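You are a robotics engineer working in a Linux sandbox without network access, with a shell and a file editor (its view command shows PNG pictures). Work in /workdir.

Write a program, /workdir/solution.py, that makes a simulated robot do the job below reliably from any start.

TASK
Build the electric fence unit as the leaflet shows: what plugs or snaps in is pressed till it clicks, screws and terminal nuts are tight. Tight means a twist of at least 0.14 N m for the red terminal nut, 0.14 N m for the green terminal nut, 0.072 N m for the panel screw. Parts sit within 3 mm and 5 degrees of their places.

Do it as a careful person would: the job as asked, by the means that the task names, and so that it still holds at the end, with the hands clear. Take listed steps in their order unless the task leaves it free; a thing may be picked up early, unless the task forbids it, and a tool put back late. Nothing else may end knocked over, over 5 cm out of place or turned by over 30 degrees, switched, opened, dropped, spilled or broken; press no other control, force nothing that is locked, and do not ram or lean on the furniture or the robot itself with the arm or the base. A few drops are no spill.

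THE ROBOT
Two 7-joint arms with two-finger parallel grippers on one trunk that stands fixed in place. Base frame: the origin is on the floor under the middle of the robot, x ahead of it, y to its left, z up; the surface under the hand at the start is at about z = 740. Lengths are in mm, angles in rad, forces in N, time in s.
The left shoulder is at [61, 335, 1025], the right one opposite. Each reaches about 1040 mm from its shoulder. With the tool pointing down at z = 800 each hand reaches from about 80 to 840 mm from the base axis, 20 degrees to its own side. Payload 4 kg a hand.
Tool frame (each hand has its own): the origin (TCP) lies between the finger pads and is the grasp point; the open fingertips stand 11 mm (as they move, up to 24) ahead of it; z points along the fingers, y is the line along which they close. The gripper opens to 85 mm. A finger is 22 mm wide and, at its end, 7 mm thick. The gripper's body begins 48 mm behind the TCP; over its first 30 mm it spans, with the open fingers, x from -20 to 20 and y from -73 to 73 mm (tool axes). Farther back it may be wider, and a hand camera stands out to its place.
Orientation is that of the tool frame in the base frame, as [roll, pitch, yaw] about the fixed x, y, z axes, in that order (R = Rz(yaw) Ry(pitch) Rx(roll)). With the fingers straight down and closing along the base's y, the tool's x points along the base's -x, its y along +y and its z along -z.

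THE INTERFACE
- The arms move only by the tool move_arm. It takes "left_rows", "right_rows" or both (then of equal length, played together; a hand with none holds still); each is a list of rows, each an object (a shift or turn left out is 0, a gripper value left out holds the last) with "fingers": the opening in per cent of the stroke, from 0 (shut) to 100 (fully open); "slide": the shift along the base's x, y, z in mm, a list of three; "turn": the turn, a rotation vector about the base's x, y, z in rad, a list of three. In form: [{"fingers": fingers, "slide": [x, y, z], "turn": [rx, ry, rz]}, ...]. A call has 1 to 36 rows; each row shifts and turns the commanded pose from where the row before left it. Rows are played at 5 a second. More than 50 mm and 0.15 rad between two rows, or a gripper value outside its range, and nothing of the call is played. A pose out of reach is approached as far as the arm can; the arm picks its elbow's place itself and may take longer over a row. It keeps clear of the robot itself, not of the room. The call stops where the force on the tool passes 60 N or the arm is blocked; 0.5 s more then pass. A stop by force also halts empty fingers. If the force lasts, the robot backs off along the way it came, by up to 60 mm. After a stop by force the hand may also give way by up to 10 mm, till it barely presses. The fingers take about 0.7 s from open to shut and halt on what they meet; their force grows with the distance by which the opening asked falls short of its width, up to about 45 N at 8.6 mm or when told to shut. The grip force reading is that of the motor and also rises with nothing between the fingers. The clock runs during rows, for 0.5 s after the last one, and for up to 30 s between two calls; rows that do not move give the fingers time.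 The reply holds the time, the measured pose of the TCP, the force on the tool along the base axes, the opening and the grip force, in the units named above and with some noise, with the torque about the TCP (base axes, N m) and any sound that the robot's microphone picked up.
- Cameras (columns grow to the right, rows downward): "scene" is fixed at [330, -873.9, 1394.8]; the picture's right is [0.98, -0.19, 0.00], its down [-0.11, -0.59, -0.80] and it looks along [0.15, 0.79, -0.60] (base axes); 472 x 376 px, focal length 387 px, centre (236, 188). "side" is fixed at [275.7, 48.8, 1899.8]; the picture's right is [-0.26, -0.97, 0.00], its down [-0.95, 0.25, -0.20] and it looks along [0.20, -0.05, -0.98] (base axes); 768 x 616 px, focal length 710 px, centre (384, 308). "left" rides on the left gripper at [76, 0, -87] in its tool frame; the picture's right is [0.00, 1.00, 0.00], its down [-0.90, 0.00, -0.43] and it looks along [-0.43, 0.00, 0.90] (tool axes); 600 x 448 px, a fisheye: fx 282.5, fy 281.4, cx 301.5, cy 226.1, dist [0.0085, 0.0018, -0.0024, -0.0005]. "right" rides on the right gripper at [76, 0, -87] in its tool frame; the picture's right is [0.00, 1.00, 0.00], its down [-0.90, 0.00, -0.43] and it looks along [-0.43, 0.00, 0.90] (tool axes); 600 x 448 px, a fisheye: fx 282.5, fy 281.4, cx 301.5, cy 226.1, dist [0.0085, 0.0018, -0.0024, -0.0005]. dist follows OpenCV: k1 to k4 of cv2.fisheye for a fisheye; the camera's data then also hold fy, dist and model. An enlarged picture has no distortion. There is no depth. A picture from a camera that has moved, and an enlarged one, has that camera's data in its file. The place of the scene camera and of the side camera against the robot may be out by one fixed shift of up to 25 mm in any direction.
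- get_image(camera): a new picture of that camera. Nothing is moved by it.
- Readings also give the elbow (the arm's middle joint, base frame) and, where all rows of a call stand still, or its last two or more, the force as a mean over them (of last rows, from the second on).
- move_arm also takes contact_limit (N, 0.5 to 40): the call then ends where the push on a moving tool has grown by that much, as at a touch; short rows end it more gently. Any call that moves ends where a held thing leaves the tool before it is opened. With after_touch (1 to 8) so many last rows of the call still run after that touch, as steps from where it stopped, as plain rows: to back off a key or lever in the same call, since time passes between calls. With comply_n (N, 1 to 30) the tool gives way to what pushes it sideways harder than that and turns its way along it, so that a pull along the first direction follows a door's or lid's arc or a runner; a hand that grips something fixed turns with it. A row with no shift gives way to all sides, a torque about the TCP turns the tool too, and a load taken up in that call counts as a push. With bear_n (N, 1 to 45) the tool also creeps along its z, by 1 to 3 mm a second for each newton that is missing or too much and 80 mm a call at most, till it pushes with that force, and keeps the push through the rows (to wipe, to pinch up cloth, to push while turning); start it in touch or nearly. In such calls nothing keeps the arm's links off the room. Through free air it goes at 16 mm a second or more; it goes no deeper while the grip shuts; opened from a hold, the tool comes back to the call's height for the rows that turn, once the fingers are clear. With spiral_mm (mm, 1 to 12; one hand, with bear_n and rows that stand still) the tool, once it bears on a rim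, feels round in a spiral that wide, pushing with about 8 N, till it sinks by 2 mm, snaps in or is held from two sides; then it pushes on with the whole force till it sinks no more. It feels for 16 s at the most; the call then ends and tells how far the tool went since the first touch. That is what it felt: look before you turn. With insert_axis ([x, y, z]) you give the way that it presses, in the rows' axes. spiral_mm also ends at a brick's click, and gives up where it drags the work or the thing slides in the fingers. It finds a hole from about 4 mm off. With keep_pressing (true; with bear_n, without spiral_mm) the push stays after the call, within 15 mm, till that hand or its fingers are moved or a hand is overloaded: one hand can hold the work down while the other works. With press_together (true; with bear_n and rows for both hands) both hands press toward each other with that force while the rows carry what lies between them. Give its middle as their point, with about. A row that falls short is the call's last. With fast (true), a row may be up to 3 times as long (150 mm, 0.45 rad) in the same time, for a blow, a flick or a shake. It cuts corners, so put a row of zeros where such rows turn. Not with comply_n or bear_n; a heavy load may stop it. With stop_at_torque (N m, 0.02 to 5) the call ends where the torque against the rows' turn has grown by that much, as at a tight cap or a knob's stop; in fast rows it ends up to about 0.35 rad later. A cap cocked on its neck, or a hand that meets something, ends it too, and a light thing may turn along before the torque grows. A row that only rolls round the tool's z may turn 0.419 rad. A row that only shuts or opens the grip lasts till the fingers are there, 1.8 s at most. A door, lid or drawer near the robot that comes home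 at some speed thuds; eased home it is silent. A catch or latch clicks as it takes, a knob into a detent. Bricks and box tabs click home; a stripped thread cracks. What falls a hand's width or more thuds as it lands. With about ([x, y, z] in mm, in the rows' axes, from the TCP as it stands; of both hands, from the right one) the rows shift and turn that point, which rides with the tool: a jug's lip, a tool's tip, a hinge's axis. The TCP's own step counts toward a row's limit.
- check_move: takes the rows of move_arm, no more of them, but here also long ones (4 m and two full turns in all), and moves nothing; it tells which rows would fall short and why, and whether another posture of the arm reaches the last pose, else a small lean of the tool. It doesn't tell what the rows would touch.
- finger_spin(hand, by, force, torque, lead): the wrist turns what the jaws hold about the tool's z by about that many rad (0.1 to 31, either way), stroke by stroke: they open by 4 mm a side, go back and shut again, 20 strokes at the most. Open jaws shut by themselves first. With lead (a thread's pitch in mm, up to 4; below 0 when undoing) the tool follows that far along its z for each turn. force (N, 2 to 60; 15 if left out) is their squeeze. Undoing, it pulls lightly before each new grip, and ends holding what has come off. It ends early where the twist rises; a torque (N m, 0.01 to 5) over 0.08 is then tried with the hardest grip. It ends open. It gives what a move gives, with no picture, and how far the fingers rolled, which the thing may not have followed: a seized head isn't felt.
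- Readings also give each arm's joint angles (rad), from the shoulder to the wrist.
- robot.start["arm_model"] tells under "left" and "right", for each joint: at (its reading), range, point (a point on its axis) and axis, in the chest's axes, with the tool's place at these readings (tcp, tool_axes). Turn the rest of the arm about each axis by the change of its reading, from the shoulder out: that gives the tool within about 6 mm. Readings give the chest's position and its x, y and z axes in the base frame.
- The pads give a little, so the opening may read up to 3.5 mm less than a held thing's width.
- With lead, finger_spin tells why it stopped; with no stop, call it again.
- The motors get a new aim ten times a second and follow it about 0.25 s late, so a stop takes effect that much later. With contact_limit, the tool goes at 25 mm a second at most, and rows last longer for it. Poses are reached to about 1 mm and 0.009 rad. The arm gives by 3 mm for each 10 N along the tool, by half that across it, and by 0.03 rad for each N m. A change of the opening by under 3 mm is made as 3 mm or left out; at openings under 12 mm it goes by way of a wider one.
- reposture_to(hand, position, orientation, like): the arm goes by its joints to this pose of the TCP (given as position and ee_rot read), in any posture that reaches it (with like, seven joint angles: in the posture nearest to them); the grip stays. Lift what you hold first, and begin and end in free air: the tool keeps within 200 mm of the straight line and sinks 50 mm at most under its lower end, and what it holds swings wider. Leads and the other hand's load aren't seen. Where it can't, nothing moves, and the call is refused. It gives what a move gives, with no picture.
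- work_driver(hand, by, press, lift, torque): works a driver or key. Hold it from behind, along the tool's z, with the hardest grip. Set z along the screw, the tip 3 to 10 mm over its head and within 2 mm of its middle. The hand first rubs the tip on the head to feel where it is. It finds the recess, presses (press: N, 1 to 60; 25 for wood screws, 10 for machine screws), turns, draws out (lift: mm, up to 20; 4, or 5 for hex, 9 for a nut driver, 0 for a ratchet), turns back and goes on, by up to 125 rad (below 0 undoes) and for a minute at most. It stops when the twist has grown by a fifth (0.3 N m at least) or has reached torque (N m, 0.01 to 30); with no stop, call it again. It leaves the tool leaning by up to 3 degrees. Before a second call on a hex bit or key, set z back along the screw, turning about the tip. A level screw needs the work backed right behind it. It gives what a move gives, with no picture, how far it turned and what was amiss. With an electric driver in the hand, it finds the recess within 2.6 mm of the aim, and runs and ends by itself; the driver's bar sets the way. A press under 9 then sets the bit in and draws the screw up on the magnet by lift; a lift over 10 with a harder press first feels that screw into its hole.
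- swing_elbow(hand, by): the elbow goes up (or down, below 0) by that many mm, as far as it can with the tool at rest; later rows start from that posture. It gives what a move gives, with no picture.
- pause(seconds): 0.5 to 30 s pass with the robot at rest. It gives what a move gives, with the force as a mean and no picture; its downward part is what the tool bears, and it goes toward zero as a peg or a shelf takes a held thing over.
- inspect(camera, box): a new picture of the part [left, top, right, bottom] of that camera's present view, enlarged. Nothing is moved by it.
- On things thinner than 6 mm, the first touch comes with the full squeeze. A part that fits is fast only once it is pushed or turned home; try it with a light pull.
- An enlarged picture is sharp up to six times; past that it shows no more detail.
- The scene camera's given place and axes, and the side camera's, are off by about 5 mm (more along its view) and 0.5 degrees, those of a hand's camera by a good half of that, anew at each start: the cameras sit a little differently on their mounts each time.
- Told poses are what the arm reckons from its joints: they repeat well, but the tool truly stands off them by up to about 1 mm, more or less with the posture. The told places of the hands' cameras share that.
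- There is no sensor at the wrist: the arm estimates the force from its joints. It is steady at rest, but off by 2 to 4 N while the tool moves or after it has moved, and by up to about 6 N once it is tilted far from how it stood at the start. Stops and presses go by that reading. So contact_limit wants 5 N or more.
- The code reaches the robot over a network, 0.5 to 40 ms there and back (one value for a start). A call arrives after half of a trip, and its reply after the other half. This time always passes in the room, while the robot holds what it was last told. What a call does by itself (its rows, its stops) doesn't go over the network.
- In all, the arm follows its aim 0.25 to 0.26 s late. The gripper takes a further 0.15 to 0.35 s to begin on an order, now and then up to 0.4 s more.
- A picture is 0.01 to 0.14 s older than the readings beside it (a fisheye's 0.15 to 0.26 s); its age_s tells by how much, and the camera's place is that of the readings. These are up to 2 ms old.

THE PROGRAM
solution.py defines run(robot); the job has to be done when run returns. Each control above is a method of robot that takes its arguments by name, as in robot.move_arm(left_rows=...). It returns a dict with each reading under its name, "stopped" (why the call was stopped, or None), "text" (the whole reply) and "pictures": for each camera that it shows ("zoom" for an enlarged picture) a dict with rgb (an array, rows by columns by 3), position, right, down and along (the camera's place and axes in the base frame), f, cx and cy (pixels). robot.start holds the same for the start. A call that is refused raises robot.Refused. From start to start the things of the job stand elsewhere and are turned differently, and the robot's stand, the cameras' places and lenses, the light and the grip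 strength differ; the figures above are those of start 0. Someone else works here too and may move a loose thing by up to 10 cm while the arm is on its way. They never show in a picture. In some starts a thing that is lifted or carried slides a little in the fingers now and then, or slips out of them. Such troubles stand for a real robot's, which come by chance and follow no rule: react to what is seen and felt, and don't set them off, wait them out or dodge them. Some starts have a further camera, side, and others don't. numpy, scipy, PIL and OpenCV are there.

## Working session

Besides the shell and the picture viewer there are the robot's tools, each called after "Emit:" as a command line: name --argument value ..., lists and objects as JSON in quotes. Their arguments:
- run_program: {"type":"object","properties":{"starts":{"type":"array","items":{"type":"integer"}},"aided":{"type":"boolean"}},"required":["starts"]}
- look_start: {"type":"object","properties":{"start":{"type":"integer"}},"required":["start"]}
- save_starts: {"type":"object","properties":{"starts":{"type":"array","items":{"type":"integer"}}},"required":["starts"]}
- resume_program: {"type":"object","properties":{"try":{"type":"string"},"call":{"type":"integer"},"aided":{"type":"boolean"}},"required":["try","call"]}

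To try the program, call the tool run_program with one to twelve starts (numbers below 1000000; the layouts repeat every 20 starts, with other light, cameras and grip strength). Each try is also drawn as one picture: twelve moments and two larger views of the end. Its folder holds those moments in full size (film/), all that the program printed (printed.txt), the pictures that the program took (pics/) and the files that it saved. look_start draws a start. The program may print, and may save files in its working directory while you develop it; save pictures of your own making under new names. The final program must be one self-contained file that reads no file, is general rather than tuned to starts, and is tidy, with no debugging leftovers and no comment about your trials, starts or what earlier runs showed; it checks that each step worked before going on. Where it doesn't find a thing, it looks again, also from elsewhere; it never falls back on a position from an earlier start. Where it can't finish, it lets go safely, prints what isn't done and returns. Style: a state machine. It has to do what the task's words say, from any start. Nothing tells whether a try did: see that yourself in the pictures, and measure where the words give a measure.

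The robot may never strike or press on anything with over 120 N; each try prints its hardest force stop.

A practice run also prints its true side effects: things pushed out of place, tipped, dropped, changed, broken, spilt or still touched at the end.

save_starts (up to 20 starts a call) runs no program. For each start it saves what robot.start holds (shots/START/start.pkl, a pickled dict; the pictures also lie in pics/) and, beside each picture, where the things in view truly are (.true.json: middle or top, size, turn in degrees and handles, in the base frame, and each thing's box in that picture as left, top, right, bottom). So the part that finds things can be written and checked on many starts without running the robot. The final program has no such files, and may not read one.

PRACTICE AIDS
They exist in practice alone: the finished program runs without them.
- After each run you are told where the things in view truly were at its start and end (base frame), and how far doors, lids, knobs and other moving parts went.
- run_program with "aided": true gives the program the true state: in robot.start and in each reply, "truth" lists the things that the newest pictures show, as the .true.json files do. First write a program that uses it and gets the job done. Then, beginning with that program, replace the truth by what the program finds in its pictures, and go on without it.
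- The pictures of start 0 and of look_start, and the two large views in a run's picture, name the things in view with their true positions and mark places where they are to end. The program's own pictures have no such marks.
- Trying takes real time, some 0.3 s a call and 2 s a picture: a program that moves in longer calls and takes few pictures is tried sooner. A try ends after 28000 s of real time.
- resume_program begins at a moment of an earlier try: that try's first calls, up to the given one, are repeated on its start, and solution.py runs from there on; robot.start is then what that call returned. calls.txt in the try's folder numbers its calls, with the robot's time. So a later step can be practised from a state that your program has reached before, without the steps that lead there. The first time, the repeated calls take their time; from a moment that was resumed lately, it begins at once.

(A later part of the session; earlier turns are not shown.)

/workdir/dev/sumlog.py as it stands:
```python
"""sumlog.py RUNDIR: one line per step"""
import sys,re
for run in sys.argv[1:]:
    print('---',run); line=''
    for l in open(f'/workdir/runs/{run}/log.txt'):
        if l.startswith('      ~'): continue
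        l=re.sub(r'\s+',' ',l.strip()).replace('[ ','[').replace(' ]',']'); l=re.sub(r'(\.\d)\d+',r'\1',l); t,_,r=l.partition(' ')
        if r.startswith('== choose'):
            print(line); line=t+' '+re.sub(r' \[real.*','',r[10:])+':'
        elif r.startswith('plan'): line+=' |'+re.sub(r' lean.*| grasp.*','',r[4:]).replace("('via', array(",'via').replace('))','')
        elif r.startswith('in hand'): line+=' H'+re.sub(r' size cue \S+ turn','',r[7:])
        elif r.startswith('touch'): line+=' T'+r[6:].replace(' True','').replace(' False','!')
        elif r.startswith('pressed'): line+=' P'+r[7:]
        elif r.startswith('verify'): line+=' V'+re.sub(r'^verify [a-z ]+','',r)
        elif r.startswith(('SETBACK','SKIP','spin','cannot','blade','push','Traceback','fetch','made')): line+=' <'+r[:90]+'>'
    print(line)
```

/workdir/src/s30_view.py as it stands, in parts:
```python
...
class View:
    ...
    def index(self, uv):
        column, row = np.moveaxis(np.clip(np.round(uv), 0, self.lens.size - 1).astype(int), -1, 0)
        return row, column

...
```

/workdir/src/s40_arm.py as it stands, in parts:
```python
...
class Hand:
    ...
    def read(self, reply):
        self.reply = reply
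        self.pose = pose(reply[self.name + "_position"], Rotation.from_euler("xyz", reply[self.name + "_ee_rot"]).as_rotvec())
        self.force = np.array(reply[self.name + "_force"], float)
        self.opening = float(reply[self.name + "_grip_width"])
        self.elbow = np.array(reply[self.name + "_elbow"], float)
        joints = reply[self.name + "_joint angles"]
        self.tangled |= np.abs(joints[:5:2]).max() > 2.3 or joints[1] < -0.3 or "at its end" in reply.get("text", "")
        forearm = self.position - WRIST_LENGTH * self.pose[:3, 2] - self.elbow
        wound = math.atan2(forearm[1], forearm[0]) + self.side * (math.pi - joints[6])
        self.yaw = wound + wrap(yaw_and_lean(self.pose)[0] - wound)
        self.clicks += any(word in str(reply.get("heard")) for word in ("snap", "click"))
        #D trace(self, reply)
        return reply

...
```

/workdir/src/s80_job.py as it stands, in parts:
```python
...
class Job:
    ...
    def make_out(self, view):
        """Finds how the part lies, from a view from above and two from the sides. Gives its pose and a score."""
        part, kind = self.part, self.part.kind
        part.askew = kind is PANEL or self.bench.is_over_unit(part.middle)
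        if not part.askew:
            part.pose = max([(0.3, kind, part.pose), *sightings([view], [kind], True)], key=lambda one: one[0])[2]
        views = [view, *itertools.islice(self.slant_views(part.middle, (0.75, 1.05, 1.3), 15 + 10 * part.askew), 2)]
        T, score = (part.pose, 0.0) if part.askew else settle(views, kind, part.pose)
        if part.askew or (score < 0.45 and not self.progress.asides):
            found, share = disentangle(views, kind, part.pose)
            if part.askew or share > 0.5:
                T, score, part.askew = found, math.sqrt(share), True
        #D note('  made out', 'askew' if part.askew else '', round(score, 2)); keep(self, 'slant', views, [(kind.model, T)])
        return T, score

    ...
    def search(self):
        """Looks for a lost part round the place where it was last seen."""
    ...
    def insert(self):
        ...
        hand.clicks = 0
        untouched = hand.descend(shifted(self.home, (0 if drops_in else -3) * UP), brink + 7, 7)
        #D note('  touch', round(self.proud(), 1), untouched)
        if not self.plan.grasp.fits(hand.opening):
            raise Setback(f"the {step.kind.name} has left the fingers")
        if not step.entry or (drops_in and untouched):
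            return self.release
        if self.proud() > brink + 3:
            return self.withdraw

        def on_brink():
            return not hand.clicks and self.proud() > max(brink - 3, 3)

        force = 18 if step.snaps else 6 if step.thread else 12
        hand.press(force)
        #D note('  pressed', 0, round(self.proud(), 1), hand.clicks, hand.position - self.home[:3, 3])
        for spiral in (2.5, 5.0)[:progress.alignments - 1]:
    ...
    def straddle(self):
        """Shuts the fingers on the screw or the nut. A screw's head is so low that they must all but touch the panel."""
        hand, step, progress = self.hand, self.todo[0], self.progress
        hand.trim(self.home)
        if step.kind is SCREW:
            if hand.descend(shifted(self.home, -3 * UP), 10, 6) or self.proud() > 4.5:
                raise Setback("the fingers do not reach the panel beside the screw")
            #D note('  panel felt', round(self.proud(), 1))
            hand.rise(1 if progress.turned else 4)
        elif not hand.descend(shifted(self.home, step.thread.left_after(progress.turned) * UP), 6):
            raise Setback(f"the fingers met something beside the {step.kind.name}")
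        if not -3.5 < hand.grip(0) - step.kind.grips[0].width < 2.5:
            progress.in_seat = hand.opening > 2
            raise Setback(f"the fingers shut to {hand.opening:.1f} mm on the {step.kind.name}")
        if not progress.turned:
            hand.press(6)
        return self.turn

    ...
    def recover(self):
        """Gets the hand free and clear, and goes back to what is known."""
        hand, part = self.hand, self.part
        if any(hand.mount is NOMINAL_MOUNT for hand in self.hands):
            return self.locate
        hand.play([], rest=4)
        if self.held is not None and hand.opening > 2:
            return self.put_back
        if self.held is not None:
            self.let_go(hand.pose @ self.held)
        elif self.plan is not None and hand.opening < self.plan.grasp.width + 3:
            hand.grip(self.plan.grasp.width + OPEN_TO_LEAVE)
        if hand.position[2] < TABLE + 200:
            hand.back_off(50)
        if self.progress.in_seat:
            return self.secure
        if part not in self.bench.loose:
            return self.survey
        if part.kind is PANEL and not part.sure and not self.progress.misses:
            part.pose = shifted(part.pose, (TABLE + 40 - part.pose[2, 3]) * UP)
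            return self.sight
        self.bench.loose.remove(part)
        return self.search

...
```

View /workdir/pics/m.png

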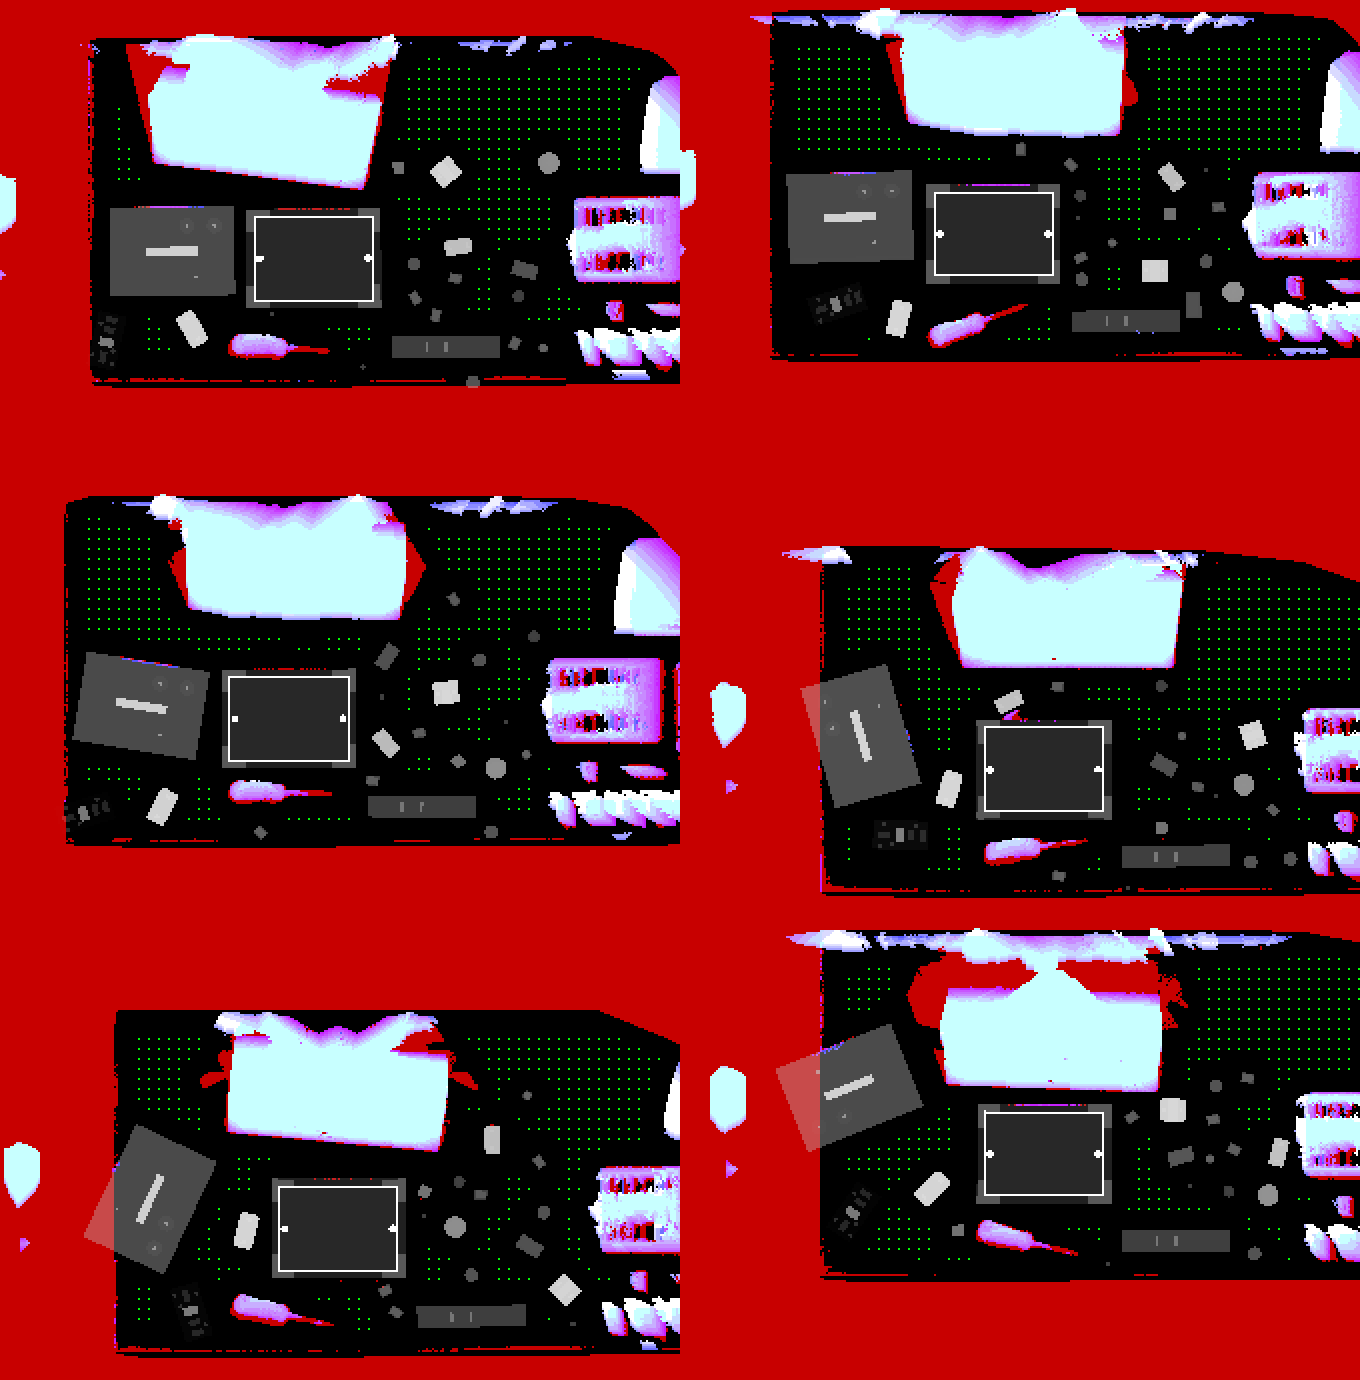

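```bash
cd /workdir && cat > /tmp/odd.py <<'E'
"""odd.py RUNS: only the unusual lines"""
import sys,re
for run in sys.argv[1:]:
    print('---',run); step=''
    for l in open(f'/workdir/runs/{run}/log.txt'):
        if l.startswith('      ~'):
            m=re.search(r"'stopped': .(.{0,110})",l)
            if m and not re.search('changed by as much|twist at the wrist|it sank|left the tool',l): print('   ',step,l.split()[0],m.group(1))
            elif 'at its end' in l or 'heard' in l and not re.search("snap|click",l): print('   ',step,l.split()[0],l[l.index('{'):].strip()[:130])
            continue
        l=re.sub(r'\s+',' ',l.strip()).replace('[ ','[').replace(' ]',']'); l=re.sub(r'(\.\d\d)\d+',r'\1',l); t,_,r=l.partition(' ')
        w=r.split(); odd=False
        if r.startswith('== choose'): step=re.sub(r' \[real.*','',r[10:])
        elif r.startswith('=='): odd=w[1] in('withdraw','push','put_back','search','survey') and float(t)>90
        elif r.startswith(('SETBACK','SKIP','cannot','pushed','Traceback','made out','beside','DROP','TRUTH','MODE')): odd='do not reach' not in r and not(r.startswith('made out') and 'askew' not in r and float(w[-1])>0.6)
        elif r.startswith('plan'): odd='via' in r or float(r.split('cost ')[1].split()[0])>12
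        elif r.startswith('hidden'): odd=True
        elif r.startswith(('sight ','hover')): odd=float(w[-1])<0.5 or max(abs(float(x)) for x in re.search(r'\[(.*?)\]',r).group(1).split())>3
        elif r.startswith('verify'): odd=float(w[-1])<0.55 or max(abs(float(x)) for x in re.search(r'\[(.*?)\]',r).group(1).split())>1.6
        elif r.startswith('parent'): odd=float(w[-1])<0.5 or max(abs(float(x)) for x in re.search(r'\[(.*?)\]',r).group(1).split())>2
        elif r.startswith('in hand'): odd=max(float(w[-1]),float(w[-2]))<0.55 or max(abs(float(x)) for x in re.search(r'\[(.*?)\]',r).group(1).split())>2
        elif r.startswith('blade'): odd=abs(float(w[-1]))<6
        elif r.startswith('stock'): odd=float(w[-1])<0.55
        if odd: print('   ',step,t,r[:130])
E
cp /tmp/odd.py dev/odd.py; python3 dev/odd.py 030_start66 030_start72 030_start74 030_start77 030_start81 030_start68 030_start83 030_start85 030_start90
```

```text
--- 030_start66
    capacitor 155 plan right direct cost 12.5 grasp 2.8 30 lean [18.8 -23.29 0.] [30. 0.08 0.]
    capacitor 182 verify capacitor [-0.6 0.31 1.72] [-0.03 -0.07 0.2] 0.89
    battery 206 in hand [-0.2 -0.1 -4.2] raw -4.2 [-0.24 0.02 -0.05] 0.9 0.89
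    red fuse 338 hidden 0.41
    red fuse 357 == withdraw red fuse
    yellow fuse 382 hidden 0.41
    black rocker 1212 plan right via [482.03 -57.99] tilt 0 rough cost 14.1 grasp 5.8 22 lean [7.25 -27.05 0.] [7.25 -27.05 0.]
    black rocker 1255 sight [-10.77 -3.4 -9.52] 179.0 lean 0 0.85
    black rocker 1304 plan right via [482. -58.] tilt 0 cost 5.9 grasp 1.7 18 lean [13.77 -14.45 0.] [14.14 -14.14 0.]
    black rocker 1343 sight [0.76 0.41 -24.59] 79.2 lean 0 0.87
    display 1498 plan right via [522. 222.] tilt 0 cost 2.3 grasp 0.5 50 lean [-6.02 0.01 0.] [4.24 -4.24 0.]
    display 1589 parent [2.01 -0.45 -0.51] 0.06 0.55
    display 1589 verify display [-2.26 0.46 1.59] [0.05 0.28 0.01] 0.92
--- 030_start72
    capacitor 177 in hand [0.13 0.1 -5.7] raw -5.8 [-0.13 -0.07 0.17] 0.97 0.96
    red fuse 344 hidden 0.41
    yellow fuse 377 hidden 0.41
    red rocker 1040 plan right via [422. -18.] tilt 0 cost 6.0 grasp 1.7 18 lean [11.54 -16.45 0.] [14.14 -14.14 0.]
    black rocker 1128 hover [0.12 3.23 0.] 1.8 0.0
    black rocker 1128 SETBACK the black rocker is no longer where it was
    black rocker 1131 == search black rocker
    black rocker 1150 sight [1.18 0.13 -24.57] -53.4 lean 0 0.88
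    lamp 1322 == withdraw lamp
    display 1338 plan right via [442. 62.] tilt 0 cost 2.4 grasp 0.5 50 lean [4.91 -3.28 0.] [4.24 -4.24 0.]
    display 1357 in hand [-0.16 0.04 -2.98] raw -3.2 [1.24 -1.23 0.18] 0.87 0.87
--- 030_start74
     98 stock lamp [484.35 -366.76 739.95] 0 0 0.5
    transformer 120 plan right direct cost 12.9 grasp 1.6 44 lean [-12.59 -26.96 0.] [30. 0.05 0.]
    capacitor 191 verify capacitor [-0.13 1.83 1.64] [0.12 -0.06 -0.06] 0.89
    red fuse 354 hidden 0.41
    yellow fuse 389 hidden 0.41
    panel 423 plan left via [562. 242.] tilt 0 cost 1.1 grasp 0.0 16 lean [-0.17 0.05 0.] [0. 0. 0.]
    panel 462 made out askew 0.92
    panel 497 hidden 0.8
    black rocker 1260 plan right via [482.01 -117.99] tilt 0 rough cost 8.0 grasp 2.9 29 lean [-0. -24. 0.] [16.97 -16.97 0.]
    black rocker 1312 sight [1.1 0.12 -23.97] -22.5 lean 0 0.86
    knob 1352 plan right via [482. -118.] tilt 0 cost 7.3 grasp 0.8 22.2 lean [0.07 -29.87 0.] [15. -25.98 0.]
    knob 1397 sight [-0.21 0.02 -17.2] 4.6 lean 0 0.63
--- 030_start77
    capacitor 167 plan left direct cost 13.4 grasp 2.8 30 lean [-29.71 -3.9 0.] [-30. -0.2 0.]
    capacitor 172 hover [-5.7 -3.62 0.] 12.5 0.0
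    capacitor 172 SETBACK the capacitor is no longer where it was
    capacitor 174 == search capacitor
    capacitor 200 sight [-0.56 -0.39 -49.22] 112.7 lean 0 0.81
    capacitor 211 plan left direct cost 13.3 grasp 2.8 30 lean [-30.03 -1.81 0.] [-30. -0.2 0.]
    relay 354 plan right via [522. 262.] tilt 0 cost 3.0 grasp 0.0 22 lean [-10.61 5.6 0.] [8.49 -8.49 0.]
    relay 404 sight [-11.39 12.97 -11.34] 90.7 lean 0 0.83
    red fuse 457 hidden 0.41
    yellow fuse 502 hidden 0.41
    panel 532 plan left via [562. 342.] tilt 0 cost 6.9 grasp 0.0 16 lean [29.56 -4.95 0.] [-0. -30. 0.]
    panel 540 hidden 0.49
    panel 547 SETBACK the left hand was stopped: stopped in row 3 (left hand): the held thing left the tool; the commanded pose is now the measu
    panel 564 made out askew 0.94
    panel 564 sight [40.68 25.18 -40.22] 12.8 lean 0 0.94
    panel 601 hidden 0.96
    screw 982 SETBACK the screw is not yet tight
    screw 1164 SETBACK the screw is not yet tight
    screw 1806 SETBACK the screw is not yet tight
    red rocker 1838 plan right via [522. 262.] tilt 0 cost 2.5 grasp 0.0 24 lean [5.62 -2.09 0.] [4.24 -4.24 0.]
    red rocker 1919 beside [0.25 -0.9 0.74] 0.3 0.91
    red rocker 1923 == push red rocker
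    red rocker 1936 pushed -0.1 0
    black rocker 1983 plan right via [562. -338.] tilt 0 cost 4.3 grasp 0.0 24 lean [-0.08 -19.99 0.] [14.14 -14.14 0.]
    black rocker 2059 beside [-0.11 -0.21 1.63] 0.8 0.91
    black rocker 2063 == push black rocker
    black rocker 2082 pushed -0.0 1
    lamp 2176 == withdraw lamp
    display 2196 plan right via [522. 262.] tilt 0 cost 1.9 grasp 0.0 28 lean [-4.27 -4.17 0.] [4.24 -4.24 0.]
    display 2280 verify display [0.13 0.28 2.79] [0.09 0.72 -0.] 0.95
--- 030_start81
    transformer 138 in hand [-0.18 0.34 -5.83] raw -5.9 [-0.18 -0.2 -0.17] 0.92 0.91
    board 247 SETBACK the left hand was stopped: stopped in row 5 (left hand): the held thing left the tool; the commanded pose is now the measu
    board 252 == search board
    red fuse 388 hidden 0.41
    red fuse 407 == withdraw red fuse
    red fuse 409 in hand [-0.25 -1.55 -2.62] raw -4.4 [1.77 0.05 0.14] 0.92 0.92
    yellow fuse 432 hidden 0.41
    panel 495 in hand [0.4 0.53 -4.06] raw -4.1 [0.63 -0.03 0.11] 0.62 0.87
    screw 1298 SETBACK the screw is not yet tight
    black rocker 1391 beside [0.17 -0.52 1.97] 2.2 0.76
    black rocker 1394 == push black rocker
    black rocker 1408 pushed 0.8 1
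    black rocker 1450 beside [0.38 0.41 0.87] 0.5 0.81
    black rocker 1453 == push black rocker
    black rocker 1464 pushed -0.4 0
    display 1570 plan right via [442. 62.] tilt 0 cost 0.8 grasp 0.0 28 lean [-0.02 0.13 0.] [0. 0. 0.]
--- 030_start68
    transformer 135 in hand [0.25 0.24 -2.02] raw -2.0 [0.08 1.09 -0.19] 0.89 0.89
    capacitor 155 plan right via [542. 262.] tilt 0 cost 3.6 grasp 0.5 54 lean [11.9 -0.11 0.] [12. -0. 0.]
    siren 334 SETBACK the right hand was stopped: stopped in row 4 (right hand): the held thing left the tool; the commanded pose is now the mea
    siren 338 == search siren
    relay 401 plan right via [522. 262.] tilt 0 cost 3.9 grasp 0.5 22 lean [8.7 -8.36 0.] [8.49 -8.49 0.]
    relay 453 sight [0.89 -1.56 -32.39] 2.6 lean 0 0.82
    red fuse 508 hidden 0.41
    yellow fuse 549 hidden 0.41
    red rocker 1290 plan right via [482. -18.] tilt 0 cost 4.4 grasp 0.0 24 lean [-7.41 -18.63 0.] [-0. -20. 0.]
    black rocker 1474 hover [2.39 -0.6 0.] 7.2 0.0
    black rocker 1474 SETBACK the black rocker is no longer where it was
    black rocker 1477 == search black rocker
    black rocker 1498 sight [1.61 0.42 -24.22] -43.1 lean 0 0.87
    green nut ~2016.6 the grip shut on nothing', 'fingers rolled': 13.788, 'strokes': 6}
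--- 030_start83
    red fuse 344 hidden 0.41
    yellow fuse 377 hidden 0.41
    screw 486 parent [-0.21 -3.26 -0.08] 0.24 0.42
    screw 881 parent [0.07 3.92 0.17] 0.12 0.85
    black rocker 1264 in hand [0.42 -0.1 -4.33] raw -4.6 [0.15 0.27 -0.31] 0.79 0.79
    black rocker 1312 beside [0.37 0.44 0.83] 0.3 0.89
    black rocker 1316 == push black rocker
    black rocker 1324 pushed -0.1 1
--- 030_start85
     96 stock screw [564.75 -170.05 739.94] 0 0 0.53
    red fuse 345 hidden 0.41
    yellow fuse 377 hidden 0.41
    black rocker ~1041.0 {'heard': 'pop'}
    black rocker 1080 beside [0.04 0.61 0.74] 0.1 0.94
    black rocker 1083 == push black rocker
    black rocker 1092 pushed 0.5 1
    lamp 1196 == withdraw lamp
    red nut 1276 SETBACK the right hand was stopped: stopped in row 6 (right hand): the held thing left the tool; the commanded pose is now the mea
    red nut 1280 == search red nut
    red nut 1300 made out 0.55
    red nut 1300 plan right via [522. -238.] tilt 0 cost 14.9 grasp 1.8 26.0 lean [-2.67 34.01 0.] [-14.24 -53.13 0.]
    red nut 1342 sight [0.26 0.3 -22.97] -4.2 lean 0 0.91
    red nut 1357 SETBACK the right hand was stopped: stopped in row 5 (right hand): the held thing left the tool; the commanded pose is now the mea
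    red nut 1361 == search red nut
    red nut 1380 plan right via [532.5 -238.] tilt 90 cost 15.4 grasp 2.3 26.0 lean [-27.43 -47.67 0.] [0. 35. 0.]
    red nut 1433 plan left direct cost 15.6 grasp 0.8 25.8 lean [-2.01 -60.09 0.] [-30. -0.06 0.]
    red nut 1454 SETBACK the left hand was stopped: stopped in row 7 (left hand): the held thing left the tool; the commanded pose is now the measu
    red nut 1458 == search red nut
    red nut 1486 sight [0.25 0.32 -22.4] 88.4 lean 0 0.86
--- 030_start90
    red fuse 365 hidden 0.41
    red fuse 386 == withdraw red fuse
    yellow fuse 418 hidden 0.41
    yellow fuse 444 == withdraw yellow fuse
    yellow fuse 473 in hand [0.18 1.42 4.7] raw 6.6 [-0.03 0.29 0.38] 0.97 0.0
    yellow fuse 473 beside [1.48 6.59 1.49] 0.1 0.97
    yellow fuse 473 == withdraw yellow fuse
    yellow fuse 476 in hand [0.97 4.36 4.66] raw 5.1 [2.31 -0.67 2.58] 0.76 0.68
    yellow fuse 476 parent [1.27 -4.41 0.89] 2.19 0.53
    yellow fuse 522 == withdraw yellow fuse
    yellow fuse 524 in hand [-1.46 -2.85 -6.48] raw -7.0 [20.96 -1.63 -0.93] 0.54 0.94
    yellow fuse 524 parent [-1.67 4.38 -0.62] -0.03 0.9
    panel 544 plan left via [562. 242.] tilt 0 cost 7.3 grasp 0.0 16 lean [-27.95 -11.38 0.] [30. -0. 0.]
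    panel 593 made out askew 0.93
    panel 634 hidden 0.6
    lamp 1512 == withdraw lamp
    display 1565 parent [-0.02 2.11 -1.16] 0.13 0.69
    display 1565 verify display [0.15 -1.3 2.33] [0.56 -0.53 -0.2] 1.0
```

```bash
cd /workdir && dev/lg 030_start77 1900 1940 all | cut -c1-200 | sed -e "s/tw .*\] {/{/; s/ tw .*\]$//"; echo; dev/lg 030_start81 1432 1468 all | sed -e "s/tw .*\] {/{/; s/ tw .*\]$//"; echo;  dev/lg 030_start85 1030 1046 all | sed -e "s/tw .*\] {/{/; s/ tw .*\]$//"; cat runs/030_start*/log.txt | grep -o "'heard': '[^']*'" | sort | uniq -c
```

```text
      ~1904.5 l [639.2 192.7 880.4] F [-1.2 -0.4 -1.5] w 24.0
      ~1905.3 l [638.5 192.3 879.3] F [-0.4 -0.7 -0.5] w 24.0
1905 == align red rocker
      ~1906.0 l [638.6 192.4 879.5] F [-0.4 -0.9 -0.5] w 24.0
1906   in hand [-0.03  0.53  0.12] raw -0.0 [-0.03 -0.4   1.05] 0.94 0.94
1906   parent [-0.    0.77 -0.37] 0.28 0.92
      ~1908.2 l [637.2 192.6 879.6] F [ 0.5 -1.3 -0.4] w 24.0
      ~1909.5 l [638.6 192.  879.3] F [ 0.8 -1.4 -0.7] w 24.0
1910 == insert red rocker
      ~1913.2 l [638.4 192.1 851.8] F [ 0.6 -1.6  3.4] w 24.0
1913   touch 0.8 True
      ~1914.9 l [638.  191.9 850.5] F [-5.5 -0.5 17.7] w 24.0
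1915   pressed 0 -0.5 0 [-0.12 -0.48 -0.52]
      ~1916.6 l [638.1 191.9 850.5] F [-9.3  0.8 28.1] w 24.0
1917   pressed 28 -0.5 0 [-0.02 -0.48 -0.52]
      ~1918.3 l [638.  191.9 850.4] F [-10.6   0.9  36.6] w 24.0
1918   pressed 36 -0.6 0 [-0.12 -0.48 -0.62]
      ~1919.0 l [638.  191.8 850.4] F [-10.8   0.8  36.6] w 24.0
1919   in hand [ 0.   -0.08 -0.06] raw -0.1 [-0.21  0.31 -0.3 ] 0.91 0.92
1919   beside [ 0.25 -0.9   0.74] 0.3 0.91
1919 == release red rocker
      ~1921.6 l [638.2 192.2 850.6] F [ 1.6 -2.  -1.7] w 28.8 {'heard': 'snap'}
      ~1922.7 l [638.4 192.2 860.8] F [ 0.5 -1.3  0.5] w 28.8
1923 == secure red rocker
1923 == push red rocker
      ~1923.5 l [637.4 192.8 872.2] F [-0.8 -1.  -2. ] w 28.8
      ~1926.4 l [638.2 192.5 885.8] F [ 0.  -0.1 -1.8] w 0.0
      ~1927.7 l [637.2 192.8 885.8] F [ 1.2 -1.  -0.7] w 0.0
      ~1929.0 l [637.6 194.  885.4] F [ 2.1  0.3 -1.4] w 0.0
      ~1930.3 l [638.3 192.4 886.2] F [ 0.9  0.5 -1.7] w 0.0
      ~1934.0 l [638.  193.1 861.6] F [-0.6  1.5  4.6] w 0.0
1934   top felt 0.2
      ~1935.7 l [638.2 193.1 861.3] F [-11.4   4.4  34. ] w 0.0
1936   pushed -0.1 0
      ~1936.8 l [637.3 193.4 867.4] F [ 0.2  0.1 -1.2] w 0.0
1937 == verify red rocker
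      ~1937.5 l [637.1 193.1 873.6] F [ 1.2 -0.1 -1.4] w 0.0
      ~1938.6 l [637.4 193.3 916.7] F [ 0.7  0.  -0.1] w 85.2
1939   parent [ 0.59 -0.6   0.3 ] 0.25 0.88
1939   verify red rocker [0.13 0.13 0.  ] [-0.2   0.38 -0.28] 0.79
1939 == choose black rocker [real 3027 cpu 105 MB 514]
1939 == sight black rocker

      ~1433.0 r [589.8 130.1 895.9] F [-0.7 -1.3 -1.7] w 24.0
      ~1434.3 r [589.5 131.  880.6] F [-0.3 -0.3 -0.2] w 24.0
1434 == align black rocker
      ~1435.1 r [589.5 131.  880.7] F [-0.3 -0.2 -0.7] w 24.0
1435   in hand [0.06 0.17 0.01] raw 0.3 [-0.27  0.03  0.02] 0.83 0.51
1435   parent [-1.01 -1.06  0.28] -0.28 0.89
      ~1437.1 r [589.1 129.  880.7] F [ 0.4 -0.4 -0.5] w 24.0
      ~1438.5 r [589.1 129.1 880.6] F [ 0.3 -0.2 -1.6] w 24.0
      ~1439.8 r [589.  130.  880.2] F [-0.3 -0.2 -1.2] w 24.0
1440 == insert black rocker
      ~1443.6 r [588.9 129.4 852.6] F [ 0.6 -1.3  1.9] w 24.0
1444   touch 0.3 True
      ~1445.3 r [589.  129.5 851.4] F [-3.3 -4.1 16.8] w 24.0
1445   pressed 0 -0.9 0 [ 0.15  0.12 -0.91]
      ~1447.0 r [589.  129.5 851.3] F [-7.  -7.2 28.1] w 24.0
1447   pressed 28 -1.0 0 [ 0.15  0.12 -1.01]
      ~1448.8 r [589.  129.6 851.3] F [-9.5 -9.6 36.5] w 24.0
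1449   pressed 36 -1.0 0 [ 0.15  0.22 -1.01]
      ~1449.5 r [589.  129.6 851.3] F [-9.4 -9.7 36.5] w 24.0
1450   in hand [0.02 0.01 0.09] raw 0.4 [-0.53 -0.06  0.03] 0.81 0.54
1450   beside [0.38 0.41 0.87] 0.5 0.81
1450 == release black rocker
      ~1452.2 r [589.2 129.7 851.6] F [-0.4 -0.3 -1.1] w 28.8 {'heard': 'snap'}
      ~1453.4 r [588.7 129.2 855.9] F [-0.3 -1.1 -1.7] w 28.8
1453 == secure black rocker
1453 == push black rocker
      ~1454.9 r [588.6 129.5 871.8] F [-1.3 -0.4 -0.6] w 28.8
      ~1457.3 r [588.5 130.1 886.3] F [ 0.4  0.1 -0.4] w 0.0
      ~1458.8 r [587.7 131.2 886.4] F [-0.6 -0.1 -1.2] w 0.0
      ~1462.5 r [588.  131.3 861.5] F [-0.4 -1.7  2.6] w 0.0
1462   top felt 0.1
      ~1464.3 r [587.8 131.2 861. ] F [-8.7 -9.7 32.7] w 0.0
1464   pushed -0.4 0
      ~1466.2 r [588.5 132.1 863.2] F [-0.9 -0.5 -1.2] w 0.0
1466 == verify black rocker
      ~1467.0 r [587.8 131.2 881. ] F [ 1.3 -1.  -0.8] w 0.0
1468   parent [-0.49  0.65 -1.43] -0.34 0.84
1468   verify black rocker [0.18 0.23 0.  ] [ 0.45  0.15 -0.45] 0.85
1468 == choose black rocker [real 2566 cpu 64 MB 504]
1468 == sight black rocker

      ~1030.2 r [488.1  57.1 879.7] F [ 0.   0.4 -2. ] w 24.1
      ~1031.5 r [488.2  57.6 880.9] F [ 0.3  2.  -2.7] w 24.1
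1032 == insert black rocker
      ~1035.5 r [488.8  57.2 851.8] F [-0.1  1.4 -0.4] w 24.1 {'stopped': "stopped in row 16 (right hand): the force on the tool changed by as much as was asked; th
1036   touch 0.1 False
      ~1037.2 r [489.   57.7 851.4] F [-4.2 -2.4 17.6] w 24.1
1037   pressed 0 -0.3 0 [ 0.68  0.38 -0.34]
      ~1038.9 r [488.8  57.5 851.3] F [-6.1 -4.6 27.5] w 24.1 {'heard': 'snap'}
1039   pressed 28 -0.4 1 [ 0.48  0.18 -0.44]
1039 == release black rocker
      ~1041.0 r [488.7  57.5 851.8] F [-0.7  1.2 -1.8] w 28.7 {'heard': 'pop'}
      ~1042.3 r [488.6  57.  868.8] F [-0.9  1.  -2. ] w 28.7
1042 == secure black rocker
1042 == verify black rocker
      ~1043.1 r [488.3  57.5 880.6] F [-0.7  2.  -2.1] w 28.7
      ~1044.2 r [488.2  62.8 916.2] F [-0.3  1.3 -1.6] w 85.0
1044   parent [-0.02 -0.25  0.15] 0.1 0.78
1044   verify black rocker [ 0.56 -0.1   0.  ] [ 0.39 -0.23  0.36] 0.86
1044 == choose black rocker [real 1805 cpu 55 MB 520]
1044 == sight black rocker
      2 'heard': 'pop'
    100 'heard': 'snap'
```

```bash
cd /workdir; cat runs/02[4-9]_*/log.txt | grep -o "'heard': '[^']*'" | sort | uniq -c;  grep -l "'pop" runs/0*/log.txt runs/0*/printed.txt 2>/dev/null; for f in $(grep -l "'pop" runs/0*/log.txt); do echo $f; grep -B8 -A2 "'pop" $f | cut -c1-170 | sed -e "s/tw .*\] {/{/; s/ tw .*\]$//"; done | head -90; grep -h "heard" runs/030_start*/log.txt | grep -v "'heard': 'snap'" | head
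```

```text
      1 'heard': 'pop'
     95 'heard': 'snap'
     18 'heard': 'thud'
      1 'heard': 'thud, thud'
runs/025_start39/log.txt
runs/030_start82/log.txt
runs/030_start85/log.txt
runs/025_start39/log.txt
1328 == insert black rocker
      ~1329.8 r [588.4 150.3 857.2] F [0.2 2.3 0.9] w 21.2 tw 0.8 q7 0.808 {'stopped': "stopped in row 5 (right hand): the force on the tool changed by as much as was ask
1330   touch 3.7 False
      ~1347.1 r [586.4 150.9 857. ] F [ 3.8 -3.7 10.4] w 21.2 tw 0.8 q7 0.806 {'the right tool went since the first touch': [-2.2, 0.2, 0.0]}
      ~1349.0 r [586.6 152.  855.8] F [-2.4 -5.3 26.4] w 21.2 tw 0.8 q7 0.792 {'heard': 'snap'}
1349   pressed 2.3 1 [-1.74  1.92  2.29]
1349 == release black rocker
      ~1350.7 r [587.4 152.4 855.4] F [-0.1  2.4 -0.2] w 28.8 tw 0.8 q7 0.796 
      ~1352.2 r [582.  154.7 866.8] F [-0.2  2.2  1.3] w 28.8 tw 0.8 q7 0.785 {'heard': 'pop'}
1352 == verify black rocker
      ~1353.2 r [581.8 154.7 871.4] F [-0.4  3.4 -1.4] w 28.8 tw 0.8 q7 0.787 
runs/030_start82/log.txt
1372 == insert black rocker
      ~1376.2 r [589.   83.8 851.5] F [-0.4 -0.5  5.1] w 23.9 tw 0.9 q [ 0.5  1.1 -0.5  0.7  0.4  1.4  0.7] 
1376   touch 0.2 True
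      ~1378.0 r [588.9  84.1 851.2] F [-4.5 -4.1 18.1] w 23.9 tw 0.9 q [ 0.5  1.1 -0.5  0.7  0.4  1.4  0.7] 
1378   pressed 0 -0.1 0 [ 0.21  0.44 -0.11]
      ~1379.7 r [589.  84. 851.] F [-7.2 -6.6 27.7] w 23.9 {'heard': 'snap'}
1380   pressed 28 -0.3 1 [ 0.31  0.34 -0.31]
1380 == release black rocker
      ~1382.2 r [588.8  84.  851.6] F [ 0.6 -1.2  1.2] w 28.8 {'heard': 'pop'}
      ~1383.3 r [589.1  83.5 864.4] F [-0.5 -0.1  0.7] w 28.8 tw 0.9 q [ 0.5  1.1 -0.5  0.7  0.4  1.4  0.7] 
1383 == secure black rocker
runs/030_start85/log.txt
1032 == insert black rocker
      ~1035.5 r [488.8  57.2 851.8] F [-0.1  1.4 -0.4] w 24.1 {'stopped': "stopped in row 16 (right hand): the force on the 
1036   touch 0.1 False
      ~1037.2 r [489.   57.7 851.4] F [-4.2 -2.4 17.6] w 24.1 tw 0.8 q [ 0.6  0.8 -0.3  1.3  0.3  1.1  0.7] 
1037   pressed 0 -0.3 0 [ 0.68  0.38 -0.34]
      ~1038.9 r [488.8  57.5 851.3] F [-6.1 -4.6 27.5] w 24.1 {'heard': 'snap'}
1039   pressed 28 -0.4 1 [ 0.48  0.18 -0.44]
1039 == release black rocker
      ~1041.0 r [488.7  57.5 851.8] F [-0.7  1.2 -1.8] w 28.7 {'heard': 'pop'}
      ~1042.3 r [488.6  57.  868.8] F [-0.9  1.  -2. ] w 28.7 tw 0.8 q [ 0.6  0.8 -0.3  1.3  0.3  1.1  0.7] 
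1042 == secure black rocker
      ~1382.2 r [588.8  84.  851.6] F [ 0.6 -1.2  1.2] w 28.8 tw 0.9 q [ 0.5  1.1 -0.5  0.7  0.4  1.4  0.7] {'heard': 'pop'}
      ~1041.0 r [488.7  57.5 851.8] F [-0.7  1.2 -1.8] w 28.7 tw 0.8 q [ 0.6  0.8 -0.3  1.3  0.3  1.1  0.7] {'heard': 'pop'}
```

```bash
cd /workdir && for s in 66 72 74 77 81 82 68 83 85 90; do python3 dev/sumlog.py 030_start$s | grep "rocker\|display\|lamp\|knob" | sed -e 's/.*| //; s/H \[[^]]*\] raw [^ ]* \[[^]]*\] [^ ]* [^ ]*//g; s/V\[.*//; s/\[[^]]*\]//g; s/direct cost//' | tr -s ' ' | tr '\n' ';'; echo; echo; done; grep -n "def rocker_model" -A12 src/s20_models.py; grep -n "def gripper_model" -B8 -A28 src/s20_models.py
```

```text
left 5.8 T0.9! P 0 0.6 0 P 28 -0.4 1 ;left 1.2 T0.2 P 0 -1.0 1 ;left 1.2 T0.6 P 0 -0.7 1 ;right 6.6 T0.1 P 0 -1.0 1 ;right 2.3 T1.8! P 0 0.3 1 ;right 0.9 T0.7 P 0 -0.2 1 ;left 2.2 T2.3! P 0 1.9 0 P 28 0.8 1 ;

left 0.9 T0.5 P 0 -0.6 1 ;left 0.3 <SETBACK the black rocker is no longer where it was>;left 0.3 T0.5! P 0 -0.6 1 ;left 1.1 T1.0! P 0 -0.0 1 ;right 1.0 T0.4 P 0 -0.7 1 ;right 2.1 T0.9 P 0 0.1 1 ;right 0.5 T10.3! P 0 10.3 0 T0.8! P 0 -0.2 1 ;left 0.8 T1.8! P 0 1.5 0 P 28 0.5 1 ;

right 1.4 T0.6 P 0 -0.6 1 ;right 8.7 T0.7 P 0 -0.4 1 ;right 1.0 T0.3 P 0 -0.6 1 ;right 0.7 T0.6 P 0 -0.4 1 ;right 0.5 T1.0 P 0 -0.1 1 ;right 1.9 T0.4 P 0 -0.8 1 ;right 6.2 T2.4! P 0 1.9 0 P 28 0.9 1 ;

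left 0.6 T0.8 P 0 -0.5 0 P 28 -0.5 0 P 36 -0.6 0 <pushed -0.1 0> ;left 5.9 T0.4 P 0 -0.7 1 ;right 4.5 T1.0 P 0 0.9 0 P 28 0.8 0 P 36 0.8 0 <pushed -0.0 1> ;right 2.0 T1.0 P 0 -0.1 1 ;right 1.2 T1.2 P 0 -0.4 1 ;right 0.7 T10.5! P 0 9.5 0 T0.8 P 0 0.1 1 ;left 2.1 T2.5! P 0 1.5 1 ;

left 1.4 T0.8 P 0 -0.0 1 ;left 0.4 T0.8 P 0 0.7 0 P 28 0.6 0 P 36 0.6 0 <pushed 0.8 1> ;right 1.8 T0.3 P 0 -0.9 0 P 28 -1.0 0 P 36 -1.0 0 <pushed -0.4 0> ;right 1.6 T0.3 P 0 0.0 0 P 28 -0.7 1 ;right 0.6 T1.0! P 0 -0.4 1 ;right 0.6 T0.9 P 0 -0.1 1 ;left 0.8 T2.1! P 0 1.8 0 P 28 0.8 1 ;

right 1.9 <SETBACK the red rocker is no longer where it was>;right 1.9 T0.5 P 0 0.2 0 P 28 -0.8 1 ;right 1.2 T-0.2 P 0 -0.3 0 P 28 -0.4 0 P 36 -0.4 0 <pushed -0.1 1> ;right 0.9 T0.2 P 0 -0.1 0 P 28 -0.3 1 ;right 0.8 T0.8 P 0 -0.2 1 ;right 0.5 T1.5! P 0 1.1 0 P 28 -0.5 1 ;right 0.3 T10.2! P 0 0.2 1 ;left 1.7 T2.2 P 0 2.0 0 P 28 1.0 1 ;

left 1.1 T0.7! P 0 -0.2 1 ;left 2.0 T-0.1 P 0 -0.6 1 ;left 4.9 T1.6! P 0 0.4 1 ;right 4.0 <SETBACK the black rocker is no longer where it was>;left 2.8 T1.1! P 0 0.0 1 ;right 0.9 T1.8! P 0 0.6 1 ;right 0.9 T9.7! P 0 -0.4 1 ;left 3.7 T1.7! P 0 1.3 0 P 28 0.4 1 ;

right 1.6 T0.8 P 0 -0.5 1 ;right 0.3 T0.3 P 0 -0.9 1 ;right 0.2 T0.2 P 0 -0.7 0 P 28 -0.8 0 P 36 -0.8 0 <pushed -0.1 1> ;right 0.2 T1.0! P 0 -0.5 1 ;right 1.0 T2.1! P 0 0.6 1 ;right 0.2 T1.2! P 0 -0.0 1 ;right 0.6 T1.8! P 0 1.3 0 P 28 0.5 1 ;

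right 0.5 T0.4 P 0 -0.6 1 ;right 3.0 T0.1! P 0 -0.3 0 P 28 -0.4 1 ;right 0.4 T0.3! P 0 -0.7 0 P 28 -0.7 0 P 36 -0.8 0 <pushed 0.5 1> ;right 0.6 T-0.1! P 0 -0.7 1 ;right 0.3 T1.4! P 0 -0.0 1 ;right 1.8 T10.4! P 0 10.3 0 T10.3! P 0 10.2 0 P 2.5 -0.8 1 ;right 0.8 T3.1! P 0 2.6 0 P 28 1.9 1 ;

right 2.3 T0.8 P 0 -0.4 1 ;right 1.6 T0.7! P 0 0.5 0 P 28 -0.5 1 ;right 1.1 T0.8 P 0 0.5 0 P 28 -0.4 1 ;right 4.1 T1.7! P 0 1.2 0 P 28 0.1 1 ;right 0.5 T1.5! P 0 0.2 1 ;right 0.7 T10.5! P 0 10.4 0 T0.7 P 0 0.5 0 P 28 -1.0 1 ;right 4.2 T2.2! P 0 1.9 0 P 28 1.7 0 P 36 0.4 1 ;

81:def rocker_model(colour):
82-    halves = [Solid([(x, y, z) for y in (7.2, -7.2) for x, z in ((0, 17), (0, 21.2), (end, 17), (end, 23.7))], colour)
83-              for end in (10.5, -10.5)]
84-    return Model([plug(19.2, 13.2, 13, "black"), rounded_box(24, 18, 13, 17.7, 0.7, "black"), *halves])
85-
86-
87-def knob_model():
88-    return Model([turned([(22.5, 0), (21.8, 16.2)], "grey"), turned([(13.8, 16), (13.8, 16.8)], "grey"),
89-                  turned([(6, -0.05), (6, 1)], "black", sides=12)])
90-
91-
92-def lamp_model():
93-    return Model([turned([(9.6, 0), (12, 1.2), (12, 11)], "black"),
105-
106-
107-def tip_length(opening):
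108-    """How far the fingertips stand ahead of the TCP."""
109-    return math.sqrt(57.15 ** 2 - (opening / 2 - 5.1) ** 2) - 32.2
110-
111-
112-@functools.lru_cache(None)
113:def gripper_model(opening, with_body=True):
114-    """The hand in its tool frame."""
115-    tip, inner = tip_length(opening), opening / 2
116-    solids = []
117-    for side in (1, -1):
118-        def piece(half_width, outline):
119-            return Solid([(x, side * y, z) for x in (half_width, -half_width) for y, z in outline], "black")
120-        solids += [piece(11, [(inner, tip), (inner + 7.5, tip), (inner + 12.7, tip - 5), (inner + 13.3, tip - 41), (inner, tip - 41)]),
121-                   piece(13.5, [(inner + 3, tip - 38), (inner + 14, tip - 38.5), (inner + 29, tip - 46), (inner + 33.5, tip - 53), (inner + 3, tip - 56)]),
122-                   piece(19.5, [(inner + 2, tip - 48), (inner + 14, tip - 48), (20, -90), (6, -80)]),
123-                   piece(13.5, [(inner + 33.5, tip - 53), (inner + 18, tip - 48), (30, -95), (63 + 0.12 * opening, -64 - 0.28 * opening), (66, -100)])]
124-    if with_body:
125-        solids += [box(40, 76, -92, -48, "black"), turned([(80, -150), (80, -92)], "black", sides=8), box(19, 32, -118, -80.5, "black", (-45, 0)),
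126-                   box(66, 50, -120, -80, "black", (68, 0)), box(130, 110, -330, -130, "white", (17, 0))]
127-    return Model(solids)
128-
129-
130-@functools.lru_cache(None)
131-def gripper_points(opening):
132-    """Points on the hand's edges, and which of them lie behind the fingers' ends."""
133-    points = gripper_model(opening).edge_points(4.0)
134-    return points, points[:, 2] < tip_length(opening) - 25
135-
136-
137-EMPTY_HOUSING = housing_model(with_inside=True)
138-RELAY_BODY, RELAY_BLADE = (Model([solid]) for solid in relay_model().solids)
139-RACK = Model([box(42, 216, 0, 16, "wood")])
```

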